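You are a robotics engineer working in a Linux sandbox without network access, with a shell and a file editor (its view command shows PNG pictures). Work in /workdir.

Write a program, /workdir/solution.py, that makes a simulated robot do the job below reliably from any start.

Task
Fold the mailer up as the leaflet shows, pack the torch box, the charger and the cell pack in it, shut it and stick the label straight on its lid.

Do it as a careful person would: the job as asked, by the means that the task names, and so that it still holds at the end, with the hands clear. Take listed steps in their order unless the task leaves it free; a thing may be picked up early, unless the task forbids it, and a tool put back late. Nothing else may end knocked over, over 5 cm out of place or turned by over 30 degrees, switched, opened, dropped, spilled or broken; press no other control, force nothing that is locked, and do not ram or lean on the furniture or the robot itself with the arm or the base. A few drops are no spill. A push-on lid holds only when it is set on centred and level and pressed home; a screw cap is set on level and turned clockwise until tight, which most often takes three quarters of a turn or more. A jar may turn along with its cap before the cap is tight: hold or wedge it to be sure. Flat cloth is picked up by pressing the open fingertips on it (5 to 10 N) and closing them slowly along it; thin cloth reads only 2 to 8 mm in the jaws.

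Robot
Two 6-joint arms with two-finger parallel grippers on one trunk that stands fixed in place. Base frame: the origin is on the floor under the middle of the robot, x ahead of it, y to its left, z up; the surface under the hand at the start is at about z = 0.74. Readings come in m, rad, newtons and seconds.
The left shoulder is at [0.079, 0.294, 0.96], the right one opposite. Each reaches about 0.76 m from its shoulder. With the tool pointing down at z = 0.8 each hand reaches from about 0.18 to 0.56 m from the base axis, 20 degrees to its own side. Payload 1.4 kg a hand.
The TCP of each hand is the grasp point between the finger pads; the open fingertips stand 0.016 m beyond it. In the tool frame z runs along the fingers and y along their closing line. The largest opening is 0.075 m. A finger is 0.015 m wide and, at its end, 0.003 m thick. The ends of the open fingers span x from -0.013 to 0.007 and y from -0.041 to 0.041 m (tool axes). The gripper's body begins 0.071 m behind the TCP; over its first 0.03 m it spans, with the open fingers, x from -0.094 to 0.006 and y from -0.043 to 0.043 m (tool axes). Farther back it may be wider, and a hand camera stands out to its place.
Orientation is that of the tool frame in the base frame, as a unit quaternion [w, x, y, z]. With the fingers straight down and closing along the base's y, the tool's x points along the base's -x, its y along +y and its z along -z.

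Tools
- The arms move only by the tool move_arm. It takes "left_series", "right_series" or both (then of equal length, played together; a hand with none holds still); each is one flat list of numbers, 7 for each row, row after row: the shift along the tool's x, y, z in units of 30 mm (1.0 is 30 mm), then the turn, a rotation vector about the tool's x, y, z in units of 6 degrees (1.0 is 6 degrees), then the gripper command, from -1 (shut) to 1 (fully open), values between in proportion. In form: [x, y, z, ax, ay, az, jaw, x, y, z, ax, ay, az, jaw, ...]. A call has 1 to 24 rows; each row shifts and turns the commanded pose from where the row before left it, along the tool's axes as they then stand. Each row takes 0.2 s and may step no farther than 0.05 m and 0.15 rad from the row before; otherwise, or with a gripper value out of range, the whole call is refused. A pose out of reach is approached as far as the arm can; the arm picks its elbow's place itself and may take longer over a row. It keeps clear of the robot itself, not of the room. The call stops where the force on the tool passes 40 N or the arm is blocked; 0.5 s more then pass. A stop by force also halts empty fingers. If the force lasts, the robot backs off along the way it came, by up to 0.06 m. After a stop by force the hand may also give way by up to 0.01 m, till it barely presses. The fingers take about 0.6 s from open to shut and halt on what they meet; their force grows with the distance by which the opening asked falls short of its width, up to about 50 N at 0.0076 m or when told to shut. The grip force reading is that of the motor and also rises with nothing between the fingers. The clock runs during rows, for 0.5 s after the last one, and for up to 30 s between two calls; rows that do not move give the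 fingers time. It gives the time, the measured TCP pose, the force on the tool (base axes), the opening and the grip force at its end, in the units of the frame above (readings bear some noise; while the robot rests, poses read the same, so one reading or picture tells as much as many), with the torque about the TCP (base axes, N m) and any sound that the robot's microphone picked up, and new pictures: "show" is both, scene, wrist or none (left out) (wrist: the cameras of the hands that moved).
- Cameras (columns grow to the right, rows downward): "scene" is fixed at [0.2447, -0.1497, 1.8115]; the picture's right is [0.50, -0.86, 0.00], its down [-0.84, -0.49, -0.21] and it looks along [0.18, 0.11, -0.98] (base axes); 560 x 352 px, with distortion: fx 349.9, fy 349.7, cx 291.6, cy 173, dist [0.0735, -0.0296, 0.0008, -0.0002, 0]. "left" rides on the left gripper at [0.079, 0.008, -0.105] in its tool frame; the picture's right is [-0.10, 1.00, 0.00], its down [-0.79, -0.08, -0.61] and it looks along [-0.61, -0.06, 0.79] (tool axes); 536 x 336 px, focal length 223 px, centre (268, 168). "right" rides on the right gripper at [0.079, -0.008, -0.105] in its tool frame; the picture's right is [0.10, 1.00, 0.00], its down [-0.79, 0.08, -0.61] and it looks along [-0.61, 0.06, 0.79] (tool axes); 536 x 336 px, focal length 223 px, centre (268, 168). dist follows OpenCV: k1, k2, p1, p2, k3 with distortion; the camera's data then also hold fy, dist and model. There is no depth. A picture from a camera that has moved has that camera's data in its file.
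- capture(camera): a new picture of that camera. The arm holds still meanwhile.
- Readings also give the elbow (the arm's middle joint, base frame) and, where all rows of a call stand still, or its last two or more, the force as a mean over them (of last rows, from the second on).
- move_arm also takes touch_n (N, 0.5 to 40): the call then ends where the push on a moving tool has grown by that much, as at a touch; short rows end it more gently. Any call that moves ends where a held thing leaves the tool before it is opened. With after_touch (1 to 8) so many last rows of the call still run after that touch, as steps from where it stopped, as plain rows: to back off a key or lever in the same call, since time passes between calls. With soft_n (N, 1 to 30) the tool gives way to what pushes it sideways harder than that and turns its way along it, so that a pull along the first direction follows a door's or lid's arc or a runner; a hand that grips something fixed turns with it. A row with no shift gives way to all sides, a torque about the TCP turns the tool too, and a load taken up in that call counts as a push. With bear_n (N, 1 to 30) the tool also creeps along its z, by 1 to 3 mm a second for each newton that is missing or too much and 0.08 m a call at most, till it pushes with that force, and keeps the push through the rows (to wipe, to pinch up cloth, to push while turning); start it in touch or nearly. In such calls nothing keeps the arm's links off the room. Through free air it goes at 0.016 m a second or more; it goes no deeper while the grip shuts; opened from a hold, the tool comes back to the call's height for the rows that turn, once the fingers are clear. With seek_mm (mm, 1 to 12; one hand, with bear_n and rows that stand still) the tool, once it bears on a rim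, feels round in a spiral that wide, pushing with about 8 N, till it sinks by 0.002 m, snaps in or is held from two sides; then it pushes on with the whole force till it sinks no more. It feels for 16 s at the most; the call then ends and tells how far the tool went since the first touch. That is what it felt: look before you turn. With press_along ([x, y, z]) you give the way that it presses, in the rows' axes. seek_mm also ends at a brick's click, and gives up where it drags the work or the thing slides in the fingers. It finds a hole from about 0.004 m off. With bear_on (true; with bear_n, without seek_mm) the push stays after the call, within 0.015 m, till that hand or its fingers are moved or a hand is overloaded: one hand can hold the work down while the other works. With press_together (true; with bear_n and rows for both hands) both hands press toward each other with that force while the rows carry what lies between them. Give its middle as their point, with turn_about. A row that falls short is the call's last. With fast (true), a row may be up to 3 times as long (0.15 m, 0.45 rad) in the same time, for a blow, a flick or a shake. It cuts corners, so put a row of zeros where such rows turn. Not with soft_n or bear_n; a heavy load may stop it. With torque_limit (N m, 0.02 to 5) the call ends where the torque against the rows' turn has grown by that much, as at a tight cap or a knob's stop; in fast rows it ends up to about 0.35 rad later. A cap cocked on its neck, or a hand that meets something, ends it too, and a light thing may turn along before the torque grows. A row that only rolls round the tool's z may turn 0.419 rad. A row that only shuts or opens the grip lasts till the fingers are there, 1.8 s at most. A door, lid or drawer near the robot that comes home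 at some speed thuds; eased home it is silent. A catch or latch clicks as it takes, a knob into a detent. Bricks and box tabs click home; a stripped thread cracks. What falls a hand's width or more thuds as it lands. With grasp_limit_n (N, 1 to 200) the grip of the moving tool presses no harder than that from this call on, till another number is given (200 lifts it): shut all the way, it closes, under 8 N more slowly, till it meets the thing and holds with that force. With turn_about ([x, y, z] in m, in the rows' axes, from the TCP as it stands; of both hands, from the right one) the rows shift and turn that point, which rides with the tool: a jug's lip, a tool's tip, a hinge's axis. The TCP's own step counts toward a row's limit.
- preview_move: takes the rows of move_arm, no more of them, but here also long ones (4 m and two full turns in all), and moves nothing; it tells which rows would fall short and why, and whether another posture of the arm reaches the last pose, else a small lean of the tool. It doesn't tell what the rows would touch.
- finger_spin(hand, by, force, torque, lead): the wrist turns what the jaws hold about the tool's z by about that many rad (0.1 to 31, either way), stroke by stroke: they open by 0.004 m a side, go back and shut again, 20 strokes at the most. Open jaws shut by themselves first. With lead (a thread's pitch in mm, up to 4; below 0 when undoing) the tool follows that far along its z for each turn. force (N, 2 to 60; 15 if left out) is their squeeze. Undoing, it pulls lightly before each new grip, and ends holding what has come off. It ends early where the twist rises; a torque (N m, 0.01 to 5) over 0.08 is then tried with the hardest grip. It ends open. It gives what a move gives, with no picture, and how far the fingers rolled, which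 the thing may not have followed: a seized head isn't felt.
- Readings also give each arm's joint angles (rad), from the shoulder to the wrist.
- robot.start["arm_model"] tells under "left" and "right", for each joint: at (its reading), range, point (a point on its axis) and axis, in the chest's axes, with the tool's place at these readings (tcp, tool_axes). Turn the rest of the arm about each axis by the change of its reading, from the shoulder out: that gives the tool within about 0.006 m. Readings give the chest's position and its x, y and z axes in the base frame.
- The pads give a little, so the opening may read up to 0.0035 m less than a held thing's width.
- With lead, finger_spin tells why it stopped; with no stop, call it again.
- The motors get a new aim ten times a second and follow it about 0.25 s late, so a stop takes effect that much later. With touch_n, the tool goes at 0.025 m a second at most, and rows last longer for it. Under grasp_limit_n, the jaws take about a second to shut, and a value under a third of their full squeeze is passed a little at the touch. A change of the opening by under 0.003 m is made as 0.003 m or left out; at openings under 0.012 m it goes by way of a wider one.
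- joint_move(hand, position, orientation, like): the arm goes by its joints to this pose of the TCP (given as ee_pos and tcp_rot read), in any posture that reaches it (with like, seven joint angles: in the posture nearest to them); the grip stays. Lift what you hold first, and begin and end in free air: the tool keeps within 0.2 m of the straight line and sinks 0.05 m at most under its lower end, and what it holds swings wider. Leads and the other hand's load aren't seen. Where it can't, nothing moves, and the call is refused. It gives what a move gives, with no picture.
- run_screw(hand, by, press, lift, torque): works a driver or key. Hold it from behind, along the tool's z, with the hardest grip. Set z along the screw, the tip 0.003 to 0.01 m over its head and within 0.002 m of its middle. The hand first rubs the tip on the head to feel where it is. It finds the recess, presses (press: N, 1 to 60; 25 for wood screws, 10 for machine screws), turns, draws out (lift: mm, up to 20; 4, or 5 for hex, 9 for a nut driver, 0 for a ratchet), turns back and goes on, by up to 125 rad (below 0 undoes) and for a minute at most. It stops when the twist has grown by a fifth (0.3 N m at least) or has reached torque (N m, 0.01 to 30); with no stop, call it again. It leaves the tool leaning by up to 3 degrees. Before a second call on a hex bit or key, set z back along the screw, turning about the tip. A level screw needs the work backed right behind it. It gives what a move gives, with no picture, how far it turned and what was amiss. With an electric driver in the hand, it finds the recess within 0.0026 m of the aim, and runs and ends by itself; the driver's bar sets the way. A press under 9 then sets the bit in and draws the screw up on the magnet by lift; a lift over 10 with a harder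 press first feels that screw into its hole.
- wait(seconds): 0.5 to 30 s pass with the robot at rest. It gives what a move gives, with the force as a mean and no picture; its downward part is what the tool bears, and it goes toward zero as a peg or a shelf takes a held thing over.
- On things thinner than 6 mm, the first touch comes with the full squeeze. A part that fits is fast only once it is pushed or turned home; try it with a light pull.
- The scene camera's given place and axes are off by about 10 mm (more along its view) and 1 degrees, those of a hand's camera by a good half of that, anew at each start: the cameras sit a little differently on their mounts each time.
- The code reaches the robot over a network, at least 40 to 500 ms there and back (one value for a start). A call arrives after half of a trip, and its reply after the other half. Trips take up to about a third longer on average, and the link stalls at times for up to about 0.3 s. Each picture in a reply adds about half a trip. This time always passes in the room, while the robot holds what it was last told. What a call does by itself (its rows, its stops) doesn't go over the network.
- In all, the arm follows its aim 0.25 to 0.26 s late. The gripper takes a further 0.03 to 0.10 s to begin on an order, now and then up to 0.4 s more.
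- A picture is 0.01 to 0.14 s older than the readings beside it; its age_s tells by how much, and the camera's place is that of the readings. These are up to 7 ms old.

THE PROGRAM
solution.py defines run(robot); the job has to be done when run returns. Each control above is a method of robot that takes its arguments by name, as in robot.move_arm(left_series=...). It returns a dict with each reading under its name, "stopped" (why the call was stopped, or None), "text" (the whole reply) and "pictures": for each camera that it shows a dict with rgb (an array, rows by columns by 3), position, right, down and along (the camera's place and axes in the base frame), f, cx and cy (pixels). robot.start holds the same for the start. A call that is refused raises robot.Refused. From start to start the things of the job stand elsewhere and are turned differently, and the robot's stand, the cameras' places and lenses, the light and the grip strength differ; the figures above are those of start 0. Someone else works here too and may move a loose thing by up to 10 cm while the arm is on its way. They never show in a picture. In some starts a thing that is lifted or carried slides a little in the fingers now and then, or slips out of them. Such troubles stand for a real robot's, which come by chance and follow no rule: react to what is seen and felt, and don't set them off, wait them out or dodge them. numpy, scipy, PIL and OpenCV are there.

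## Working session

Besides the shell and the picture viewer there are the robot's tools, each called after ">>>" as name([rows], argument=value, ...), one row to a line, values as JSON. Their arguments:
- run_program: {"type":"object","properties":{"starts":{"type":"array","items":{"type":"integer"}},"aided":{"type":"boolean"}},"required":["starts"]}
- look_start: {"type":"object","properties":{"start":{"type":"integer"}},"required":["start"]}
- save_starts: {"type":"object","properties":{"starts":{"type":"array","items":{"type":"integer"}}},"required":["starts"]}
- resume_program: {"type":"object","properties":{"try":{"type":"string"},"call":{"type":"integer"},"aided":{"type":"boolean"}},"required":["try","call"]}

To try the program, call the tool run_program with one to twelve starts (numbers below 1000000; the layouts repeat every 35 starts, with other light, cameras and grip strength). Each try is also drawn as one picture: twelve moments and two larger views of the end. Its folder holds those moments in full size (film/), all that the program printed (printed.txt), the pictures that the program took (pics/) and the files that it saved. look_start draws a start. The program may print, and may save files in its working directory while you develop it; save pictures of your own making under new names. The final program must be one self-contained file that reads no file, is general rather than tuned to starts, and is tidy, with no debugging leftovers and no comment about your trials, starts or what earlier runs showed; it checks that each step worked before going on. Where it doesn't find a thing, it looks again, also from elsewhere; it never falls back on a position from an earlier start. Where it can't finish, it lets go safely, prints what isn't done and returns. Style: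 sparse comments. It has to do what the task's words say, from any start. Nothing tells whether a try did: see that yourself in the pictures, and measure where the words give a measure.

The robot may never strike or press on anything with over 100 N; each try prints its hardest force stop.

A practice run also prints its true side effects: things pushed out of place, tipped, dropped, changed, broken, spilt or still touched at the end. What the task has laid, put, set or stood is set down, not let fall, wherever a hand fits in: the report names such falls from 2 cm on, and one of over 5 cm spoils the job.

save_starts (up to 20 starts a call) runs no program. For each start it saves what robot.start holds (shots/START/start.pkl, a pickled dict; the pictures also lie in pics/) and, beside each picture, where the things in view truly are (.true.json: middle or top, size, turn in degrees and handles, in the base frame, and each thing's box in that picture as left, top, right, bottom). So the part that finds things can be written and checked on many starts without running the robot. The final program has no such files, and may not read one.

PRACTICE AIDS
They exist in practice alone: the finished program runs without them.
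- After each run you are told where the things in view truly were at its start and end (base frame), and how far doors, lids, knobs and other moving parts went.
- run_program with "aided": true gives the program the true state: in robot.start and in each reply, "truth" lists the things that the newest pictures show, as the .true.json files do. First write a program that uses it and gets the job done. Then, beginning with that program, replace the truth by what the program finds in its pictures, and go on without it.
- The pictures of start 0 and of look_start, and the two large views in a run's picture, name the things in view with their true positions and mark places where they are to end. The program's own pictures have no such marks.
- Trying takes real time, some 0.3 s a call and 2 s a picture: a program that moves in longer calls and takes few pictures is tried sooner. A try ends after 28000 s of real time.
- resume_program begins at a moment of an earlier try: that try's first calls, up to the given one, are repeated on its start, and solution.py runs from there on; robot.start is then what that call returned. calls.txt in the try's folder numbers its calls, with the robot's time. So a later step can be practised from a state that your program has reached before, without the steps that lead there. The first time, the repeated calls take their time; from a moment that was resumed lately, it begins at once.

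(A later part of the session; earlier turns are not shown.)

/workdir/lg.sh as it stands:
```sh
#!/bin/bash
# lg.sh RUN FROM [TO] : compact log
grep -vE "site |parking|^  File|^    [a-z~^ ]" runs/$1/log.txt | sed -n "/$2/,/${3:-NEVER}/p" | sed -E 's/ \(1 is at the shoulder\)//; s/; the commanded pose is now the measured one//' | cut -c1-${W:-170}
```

```bash
cd /workdir; grep -h "^==" runs/103_start1/log.txt; W=200 ./lg.sh 103_start1 '== ears'
```

```text
== survey #8 t=14 real=24 cpu=4
== parked #45 t=98 real=170 cpu=13
== back #119 t=217 real=440 cpu=20
== front #140 t=265 real=517 cpu=22
== ears #181 t=350 real=875 cpu=25
== upright #197 t=382 real=963 cpu=27
== left #224 t=430 real=1111 cpu=29
== right #262 t=501 real=1395 cpu=33
== packed #345 t=640 real=1695 cpu=42
== ears #181 t=350 real=875 cpu=25
   look #187 q0.83/286 dM -0 0 0.3
#187 carried (450 50 -90) l tip -64 -62 35 F -0 -1 1 w2.6 | F=88 B=57 eLF=90 eRF=89 eLB=90 eRB=87 wL=14 (460 57 -89)
#191 ear held r tip 95 43 28 F 0 -1 -0 w2.2 | F=88 B=57 eLF=90 eRF=89 eRB=90 (460 56 -90)
#192 swung r tip 92 28 13 F -3 3 14 w2.2 | F=90 B=86 eLF=90 eRF=89 eLB=90 eRB=90 floor=2 (461 57 -90)
   look #196 q0.75/130 dM 1 -0 0.8
#196 palm r tip 93 27 9 F -0 2 20 w2.2 | F=90 B=86 eLF=90 eRF=88 eLB=90 eRB=89 floor=2 (461 57 -90)
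#197 upright | = (461 57 -90)
== upright #197 t=382 real=963 cpu=27
#201 tilted l tip -261 15 13 F 1 -1 1 w0.0 | Ro=5 F=90 B=86 eRF=88 eLB=90 eRB=89 floor=5 (457 59 -87)
#202 in l tip -207 15 10 F -2 2 -2 w0.0 | = (457 59 -87)
   look #206 q0.71/163 dM 1 -0 -0.1
#206 up l tip -160 26 65 F -0 -2 2 w69.7 | Li=5 Lt=6 Lo=62 B=86 eLF=90 eRF=88 eLB=90 eRB=89 wL=14 floor=2 (458 58 -88)
#207 62 70 0 l tip -139 30 68 F -5 1 -0 w69.5 | Li=-7 Lt=-5 Lo=76 Ro=2 B=86 eLF=90 eRF=88 eLB=90 eRB=89 wL=15 floor=2 (462 56 -90)
#208 62 70 0 l tip -82 16 75 F -3 -1 1 w69.5 | Li=13 Lt=28 Lo=90 Ro=2 B=86 eLF=90 eRF=88 eLB=90 eRB=89 wL=14 floor=2 (460 57 -89)
#209 45 62 0 l tip -76 14 60 F -4 2 1 w62.3 | Li=13 Lt=62 Lo=90 B=86 eLF=90 eRF=88 eLB=90 eRB=90 wL=14 floor=2 (459 57 -89)
#210 25 55 -0.1578 l tip -72 12 41 F -1 2 2 w55.0 | Li=12 Lt=98 Lo=90 F=90 B=86 eLF=90 eRF=88 eLB=90 eRB=90 wL=14 (458 58 -88)
#211 10 48 -1.427 l tip -74 12 25 F -2 -0 4 w47.3 | Li=37 Lt=98 Lo=90 F=90 B=86 eLF=90 eRF=88 eLB=90 eRB=89 (458 58 -88)
#212 0 38 -2.947 l tip -78 12 13 F -2 0 6 w38.1 | Li=55 Lt=97 Lo=90 F=90 B=86 eLF=90 eRF=88 eLB=90 eRB=89 (458 58 -88)
#213 0 27 -4 l tip -85 13 13 F -2 -4 10 w27.1 | Li=68 Lt=93 Lo=90 F=90 B=86 eLF=90 eRF=88 eLB=90 eRB=89 (458 58 -88)
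   ! #214 stopped in row 1 (left hand): the held thing left the tool
#215 pinch 20 l tip -90 15 16 F -0 -3 5 w20.7 | Li=86 Lt=82 Lo=89 B=85 eLF=90 eRF=87 eLB=89 eRB=88 floor=3 (466 58 -91)
#216 pinch 25 l tip -90 15 16 F -1 -3 7 w20.0 | Li=88 Lt=80 Lo=89 B=85 eLF=90 eRF=87 eLB=90 eRB=88 floor=3 (466 58 -91)
#217 pinch 25 l tip -90 15 16 F -1 -2 7 w19.6 | Li=89 Lt=80 Lo=89 B=85 eLF=90 eRF=87 eLB=90 eRB=88 floor=3 (466 58 -91)
#218 pinch 35 l tip -91 15 17 F -2 -3 9 w16.3 | Li=98 Lt=74 Lo=90 B=85 eLF=90 eRF=86 eLB=90 eRB=88 floor=3 (466 57 -91)
#219 pinch 35 l tip -94 16 17 F -1 -3 5 w8.8 | Li=108 Lt=72 Lo=90 B=85 eLF=90 eRF=86 eLB=90 eRB=88 floor=3 (467 57 -91)
   ! #220 heard: click, click
#220 palm 8 l tip -93 15 14 F -0 -4 15 w9.0 | Li=100 Lt=81 Lo=90 B=85 eLF=90 eRF=86 eLB=90 eRB=88 floor=3 (467 57 -91)
   look #224 q0.74/136 dM -0 1 0.3 Lo+5
#224 locked 2 | Li=98 Lt=81 Lo=90 B=85 eLF=90 eRF=86 eRB=88 wL=14 floor=3 (467 57 -91)
#224 l tip -96 18 83 F -0 -0 -1 w34.1 | = (467 57 -91)
== left #224 t=430 real=1111 cpu=29
#228 hold l tip -96 -8 24 F -1 -1 -0 w8.8 | Li=99 Lt=81 Lo=90 F=88 B=85 eLF=90 eRF=86 eRB=88 floor=3 (466 58 -91)
   look #236 q0.71/186 dM 1 -2 0.9 eRF+4
#236 carried (445 139 -96) l tip -94 -8 24 F -0 1 2 w8.8 | Li=99 Lt=81 Lo=90 F=88 B=87 eLF=90 eRF=82 eRB=87 wL=14 floor=2 (452 147 -95)
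#240 tilted r tip 261 15 12 F 2 -1 1 w0.2 | Li=99 Lt=81 Lo=90 F=88 B=87 eLF=90 wL=14 floor=8 (451 149 -95)
#241 in r tip 205 14 14 F -0 -0 0 w0.2 | Li=99 Lt=81 Lo=90 F=88 B=87 eLF=90 eRB=87 wL=14 floor=8 (451 149 -95)
   look #245 q0.59/108 dM -1 -3 0.2 eRF-5
#245 up r tip 167 13 63 F 0 1 0 w69.5 | Li=99 Lt=82 Lo=90 Ri=5 Rt=6 Ro=58 F=88 eLF=90 eRF=86 eRB=87 floor=3 (454 152 -94)
#246 62 70 0 r tip 122 17 67 F 2 -1 1 w69.5 | Li=99 Lt=82 Lo=90 Ri=5 Rt=6 Ro=83 F=88 eLF=90 eRF=89 eRB=89 floor=3 (454 152 -94)
#247 62 70 0 r tip 84 19 80 F 6 -0 1 w69.5 | Li=99 Lt=82 Lo=90 Ri=13 Rt=26 Ro=90 F=88 eLF=90 eRF=90 eRB=90 floor=3 (454 149 -94)
#248 45 62 0 r tip 75 17 64 F 5 0 1 w61.8 | Li=99 Lt=81 Lo=90 Ri=13 Rt=57 Ro=90 F=88 eLF=90 eRF=90 eRB=90 floor=2 (454 151 -93)
#249 25 55 0.6872 r tip 73 12 40 F 3 1 4 w55.0 | Li=99 Lt=81 Lo=90 Ri=11 Rt=99 Ro=90 B=87 eLF=90 eRF=90 eRB=90 (452 150 -94)
#250 10 48 -0.7609 r tip 75 12 19 F 3 -1 3 w48.2 | Li=99 Lt=81 Lo=90 Ri=38 Rt=99 Ro=90 F=88 B=87 eLF=90 eRF=90 eRB=90 (451 150 -93)
#251 0 38 -3.389 r tip 79 12 13 F 3 0 7 w38.7 | Li=99 Lt=81 Lo=90 Ri=52 Rt=99 Ro=90 F=88 B=87 eLF=90 eRF=90 eRB=90 (450 150 -94)
   ! #252 stopped in row 2 (right hand): the held thing left the tool
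#253 0 27 -4 r tip 84 15 14 F 6 -3 3 w26.8 | Li=99 Lt=81 Lo=90 Ri=72 Rt=90 Ro=89 F=88 B=87 eLF=90 eRF=90 eRB=90 (453 152 -94)
#255 pinch 20 r tip 89 19 17 F 0 -0 2 w21.6 | Li=99 Lt=81 Lo=90 Ri=82 Rt=84 Ro=89 F=88 B=87 eLF=90 eRF=90 eRB=90 floor=2 (455 151 -94)
#256 pinch 25 r tip 94 20 18 F 3 -3 1 w8.8 | Li=99 Lt=81 Lo=90 Ri=109 Rt=72 Ro=90 F=87 B=87 eLF=90 eRF=90 eRB=90 floor=2 (456 152 -94)
#257 palm 8 r tip 94 18 16 F -1 -1 9 w9.0 | Li=99 Lt=81 Lo=90 Ri=107 Rt=73 Ro=90 F=87 B=87 eLF=90 eRF=90 eRB=90 floor=2 (456 151 -94)
   ! #258 heard: click, click
#258 palm 18 r tip 94 17 12 F 0 -1 18 w9.2 | Li=99 Lt=81 Lo=90 Ri=100 Rt=81 Ro=90 F=89 B=89 eLF=90 eRF=90 eRB=90 floor=2 (455 151 -94)
   look #262 q0.61/77 dM -1 -0 0.9
#262 locked 2 | Li=99 Lt=81 Lo=90 Ri=98 Rt=81 Ro=90 F=89 eLF=90 eLB=90 wL=14 floor=2 (455 151 -94)
#262 r tip 94 20 86 F -1 2 -1 w34.1 | = (455 151 -94)
== right #262 t=501 real=1395 cpu=33
   look #268 q0.72/132 dM -1 -2 0.9
#268 carried (410 20 -90) l tip -95 -6 24 F -0 -2 0 w8.8 | Li=99 Lt=81 Lo=90 Ri=98 Rt=81 Ro=90 F=89 B=89 eLF=90 wL=14 (418 26 -89)
   look #273 q0.78/246 dM 0 0 0.4
#273 found torch box (304 347 141) off 2 3 1 | Li=98 Lt=81 Lo=90 Rt=81 wL=14 (416 27 -89)
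#275 hover torch box (305 349 140) off 3 1 0 | Li=98 Lt=81 Rt=81 F=89 wL=14 (416 27 -89)
#279 pick torch box [-0.204 3.13 7.04] 0.0394 | = (416 27 -89)
   look #285 q0.89/229 dM 0 1 0.3
#288 put l tip -35 4 8 F 0 -2 2 w39.4 | Li=98 Lt=81 Lo=90 Ri=98 Rt=81 Ro=90 F=89 B=89 eLF=90 (416 27 -89)
#293 at (-36 5 180) z16 | Li=98 Lt=81 Lo=90 Rt=81 F=89 B=89 eLF=90 wL=14 (416 27 -89)
#297 found charger (386 436 -32) off 5 4 0 | Li=98 Lt=81 Lo=90 Rt=81 wL=14 (416 27 -89)
#300 hover charger (388 437 148) off 4 2 0 | Li=98 Lt=81 Rt=81 wL=14 (416 27 -89)
#305 pick charger [1.58 -1.99 5.84] 0.0312 | = (416 27 -89)
   look #312 q0.79/230 dM -0 0 0.2
#315 put l tip -6 6 10 F 1 0 0 w31.2 | Li=98 Lt=81 Lo=90 Ri=98 Rt=81 Ro=90 F=89 B=89 wL=14 (416 28 -89)
#320 at (-5 7 180) z14 | = (416 28 -89)
#324 found cell pack (342 -251 99) off 0 -3 0 | Li=98 Lt=81 Lo=90 Rt=81 wL=14 (416 28 -89)
#326 hover cell pack (342 -250 100) off 0 -3 1 | Lt=81 Ri=98 Rt=81 Ro=90 F=89 wL=14 (416 28 -89)
#331 pick cell pack [0.546 -0.197 8.13] 0.0359 | Lt=81 Ri=98 Rt=81 Ro=90 F=89 B=89 wL=14 (416 28 -89)
   look #337 q0.76/197 dM -1 -0 0.2
#339 put r tip 36 8 11 F -1 -0 -0 w35.9 | Li=98 Lt=81 Lo=90 Ri=98 Rt=81 Ro=90 F=89 B=89 (416 28 -89)
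#344 at (38 5 180) z15 | Li=98 Lt=81 Ri=98 Rt=81 Ro=90 F=89 B=89 (416 28 -89)
#345 packed | Li=98 Lt=81 Lo=90 Rt=81 wL=14 (416 28 -89)
== packed #345 t=640 real=1695 cpu=42
   look #351 q0.72/203 dM -1 1 0.1
#353 grip l r tip -122 64 146 F -0 -2 -1 w2.4 tip 123 72 146 F 0 1 0 w2.2 | Li=98 Lt=81 Lo=90 Rt=81 Ro=90 lid=-2 eRB=90 wL=14 (420 30 -90)
#354 in l r tip -82 25 143 F -0 1 1 w2.4 tip 83 23 143 F 2 -2 -1 w2.4 | Li=98 Lt=81 Lo=90 Ri=98 Rt=81 Ro=90 lid=3 wL=92 wR=93 (421 28 -89)
#355 down l r tip -84 -15 94 F 0 2 1 w2.4 tip 85 -18 91 F 1 -0 1 w2.2 | Li=98 Lt=81 Lo=90 Ri=98 Rt=81 Ro=90 eRF=90 eRB=90 wL=92 wR=91 (427 28 -90)
#356 eased l tip -85 3 124 F 0 1 0 w2.2 | Li=98 Lt=81 Lo=90 Ri=98 Rt=81 Ro=90 lid=24 eRF=90 wL=90 wR=89 (426 28 -90)
   look #360 q0.76/217 dM -0 2 1.0
#360 wings | Li=98 Lt=81 Lo=90 Ri=98 Rt=81 Ro=90 lid=24 wL=82 wR=82 (425 28 -90)
   look #365 q0.69/151 dM 1 2 1.4
#370 grip l tip 33 11 204 F 0 2 0 w2.4 | Li=98 Ri=98 Rt=81 Ro=90 F=89 B=91 lid=18 wL=75 wR=75 (423 28 -91)
#371 turned l tip 33 1 197 F 0 -0 -1 w2.4 | Li=98 Ri=98 Rt=81 Ro=90 F=89 B=90 lid=16 tuck=34 wL=69 wR=69 (421 26 -90)
   look #375 q0.40/44 dM -1 1 0.1 wR+13
#375 tuck | Li=98 Ri=98 Rt=81 Ro=90 F=89 B=90 lid=16 tuck=28 eLB=90 wR=69 (421 26 -90)
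#379 60 l tip 6 10 185 F -0 -0 4 w53.2 | Ri=95 Rt=84 Ro=90 F=89 B=90 lid=18 tuck=63 eLB=90 wL=68 wR=68 (421 26 -90)
#380 90 l tip 3 4 155 F -1 -0 4 w56.1 | Lt=86 Ri=93 Rt=86 Ro=90 F=89 B=90 lid=19 tuck=97 wL=67 wR=68 (421 26 -90)
#381 118 l tip 4 12 139 F -2 -3 4 w49.7 | Lt=86 Ri=93 Rt=86 Ro=90 F=90 B=90 lid=19 tuck=119 wL=67 wR=68 (421 26 -90)
   look #385 q0.59/40 dM -0 2 0.4 Lt-5 Ri+5 Rt-5 wL+17
#385 vee l tip 6 17 138 F -1 -0 4 w40.7 | Lt=86 Ri=93 Rt=86 Ro=90 F=90 B=90 lid=19 tuck=130 wL=65 wR=66 (419 26 -90)
   look #392 q0.56/49 dM -1 1 0.7 Lt-9 Ri+8 Rt-9 tuck-5 wL+29 wR+28
#392 through l tip 6 9 126 F -1 1 16 w41.1 | Lt=95 Ri=85 Rt=95 Ro=90 F=90 B=91 lid=24 tuck=140 wL=59 wR=60 (419 26 -90)
   look #399 q0.60/54 dM -0 1 1.8 tuck-6 wL+46 wR+42
#399 through l tip 5 6 121 F -2 1 20 w41.6 | Lt=95 Ri=84 Rt=96 Ro=90 F=90 B=90 lid=27 tuck=142 wL=42 wR=45 (420 28 -91)
   look #403 q0.81/70 dM -0 1 -0.0 Li+13 wR+37
   look #411 q0.69/151 dM -0 1 -0.1 wL+42
#413 grip l r tip -113 20 138 F -1 -0 -0 w2.2 tip 113 16 135 F 0 -1 -0 w2.4 | Li=85 Lt=95 Lo=90 Ri=85 Rt=95 Ro=90 lid=17 tuck=84 wL=42 wR=45 (433 29 -92)
#414 in l r tip -93 25 147 F -9 -0 1 w6.6 tip 93 21 145 F 9 -1 1 w6.2 | Li=85 Lt=94 Lo=90 Ri=85 Rt=95 Ro=90 tuck=85 wL=77 wR=74 (426 30 -93)
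#415 down l r tip -84 -7 127 F -5 -1 7 w5.1 tip 87 -7 122 F 5 1 7 w5.3 | Li=86 Lt=94 Lo=90 Ri=85 Rt=94 Ro=90 lid=25 tuck=92 wL=88 wR=85 (430 29 -93)
#416 eased l tip -82 17 149 F -4 1 3 w3.5 | Li=86 Lt=94 Lo=90 Ri=85 Rt=94 Ro=90 lid=4 tuck=92 wL=89 wR=85 (426 29 -94)
   look #420 q0.58/89 dM -1 1 0.2 wL+27 wR+32
#420 wings | Li=86 Lt=94 Lo=90 Ri=85 Rt=94 Ro=90 lid=15 tuck=84 wL=52 wR=49 (413 35 -99)
   look #427 q0.69/173 dM -1 1 -0.0
#429 grip l r tip -108 21 139 F 0 -0 1 w2.4 tip 110 20 139 F -1 -0 -0 w2.4 | Li=86 Lt=94 Lo=90 Ri=85 Rt=94 Ro=90 lid=12 tuck=84 wL=51 wR=47 (416 34 -100)
#430 in l r tip -95 23 146 F -10 0 0 w7.0 tip 93 19 147 F 11 -1 1 w6.6 | Li=86 Lt=94 Lo=90 Ri=85 Rt=94 Ro=90 tuck=86 wL=74 wR=73 (407 36 -101)
#431 down l r tip -87 -5 122 F -7 -1 7 w5.5 tip 87 -9 122 F 6 1 10 w6.6 | Li=86 Lt=94 Lo=90 Ri=85 Rt=94 Ro=90 lid=26 tuck=95 wL=84 wR=83 (412 35 -101)
#432 eased l tip -87 15 142 F -4 1 2 w3.7 | Li=86 Lt=94 Lo=90 Ri=85 Rt=94 Ro=90 lid=3 tuck=95 wL=86 wR=85 (407 36 -101)
   look #436 q0.51/77 dM -0 1 0.9 wL+30 wR+32
#436 wings | Li=86 Lt=94 Lo=90 Ri=85 Rt=94 Ro=90 lid=12 tuck=84 wL=52 wR=51 (392 42 -103)
   look #441 q0.56/79 dM -1 -1 0.4 tuck-5
   look #445 q0.63/96 dM -0 -0 0.9
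   look #449 q0.67/110 dM -1 -0 0.0
Traceback (most recent call last):
<run_path>.Stuck: could not take hold of the left wall
```

```bash
cd /workdir && ls && wc -l *.py
```

```text
b.sh
cal1.py
cal2.py
calibs.py
cam.py
card.py
clr.py
crop.py
dev.py
devh.py
dry.py
dry2.py
dry3.py
eyes.py
geo.py
hands.py
job.py
job2.py
layouts.pkl
lg.sh
lib.py
m1.py
m2.py
m3.py
m4.py
m5.py
m6.py
m7.py
mk.sh
mont.py
old
opt1.py
opt2.py
opt3.py
outl.py
pb.py
pics
poses.pkl
pr.sh
rec.py
res.py
resume.py
runs
see.py
shots
sites.py
solution.py
start0
stats.py
t1.py
t2.py
t3.py
t4.py
t5.py
ti.py
tp.py
tp2.py
v
world.py
xl.py
    36 cal1.py
    50 cal2.py
     2 calibs.py
     8 cam.py
    65 card.py
    15 clr.py
     9 crop.py
    39 dev.py
   122 devh.py
    49 dry.py
    56 dry2.py
    54 dry3.py
   224 eyes.py
    16 geo.py
   203 hands.py
   360 job.py
   260 job2.py
   296 lib.py
     4 m1.py
     7 m2.py
    26 m3.py
    29 m4.py
    27 m5.py
     6 m6.py
    10 m7.py
    14 mont.py
    32 opt1.py
    55 opt2.py
    22 opt3.py
    45 outl.py
    17 pb.py
    20 rec.py
     4 res.py
     2 resume.py
   296 see.py
   177 sites.py
  2106 solution.py
    20 stats.py
    13 t1.py
    20 t2.py
    14 t3.py
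    13 t4.py
    12 t5.py
    20 ti.py
    31 tp.py
    15 tp2.py
    91 world.py
    74 xl.py
  5086 total
```

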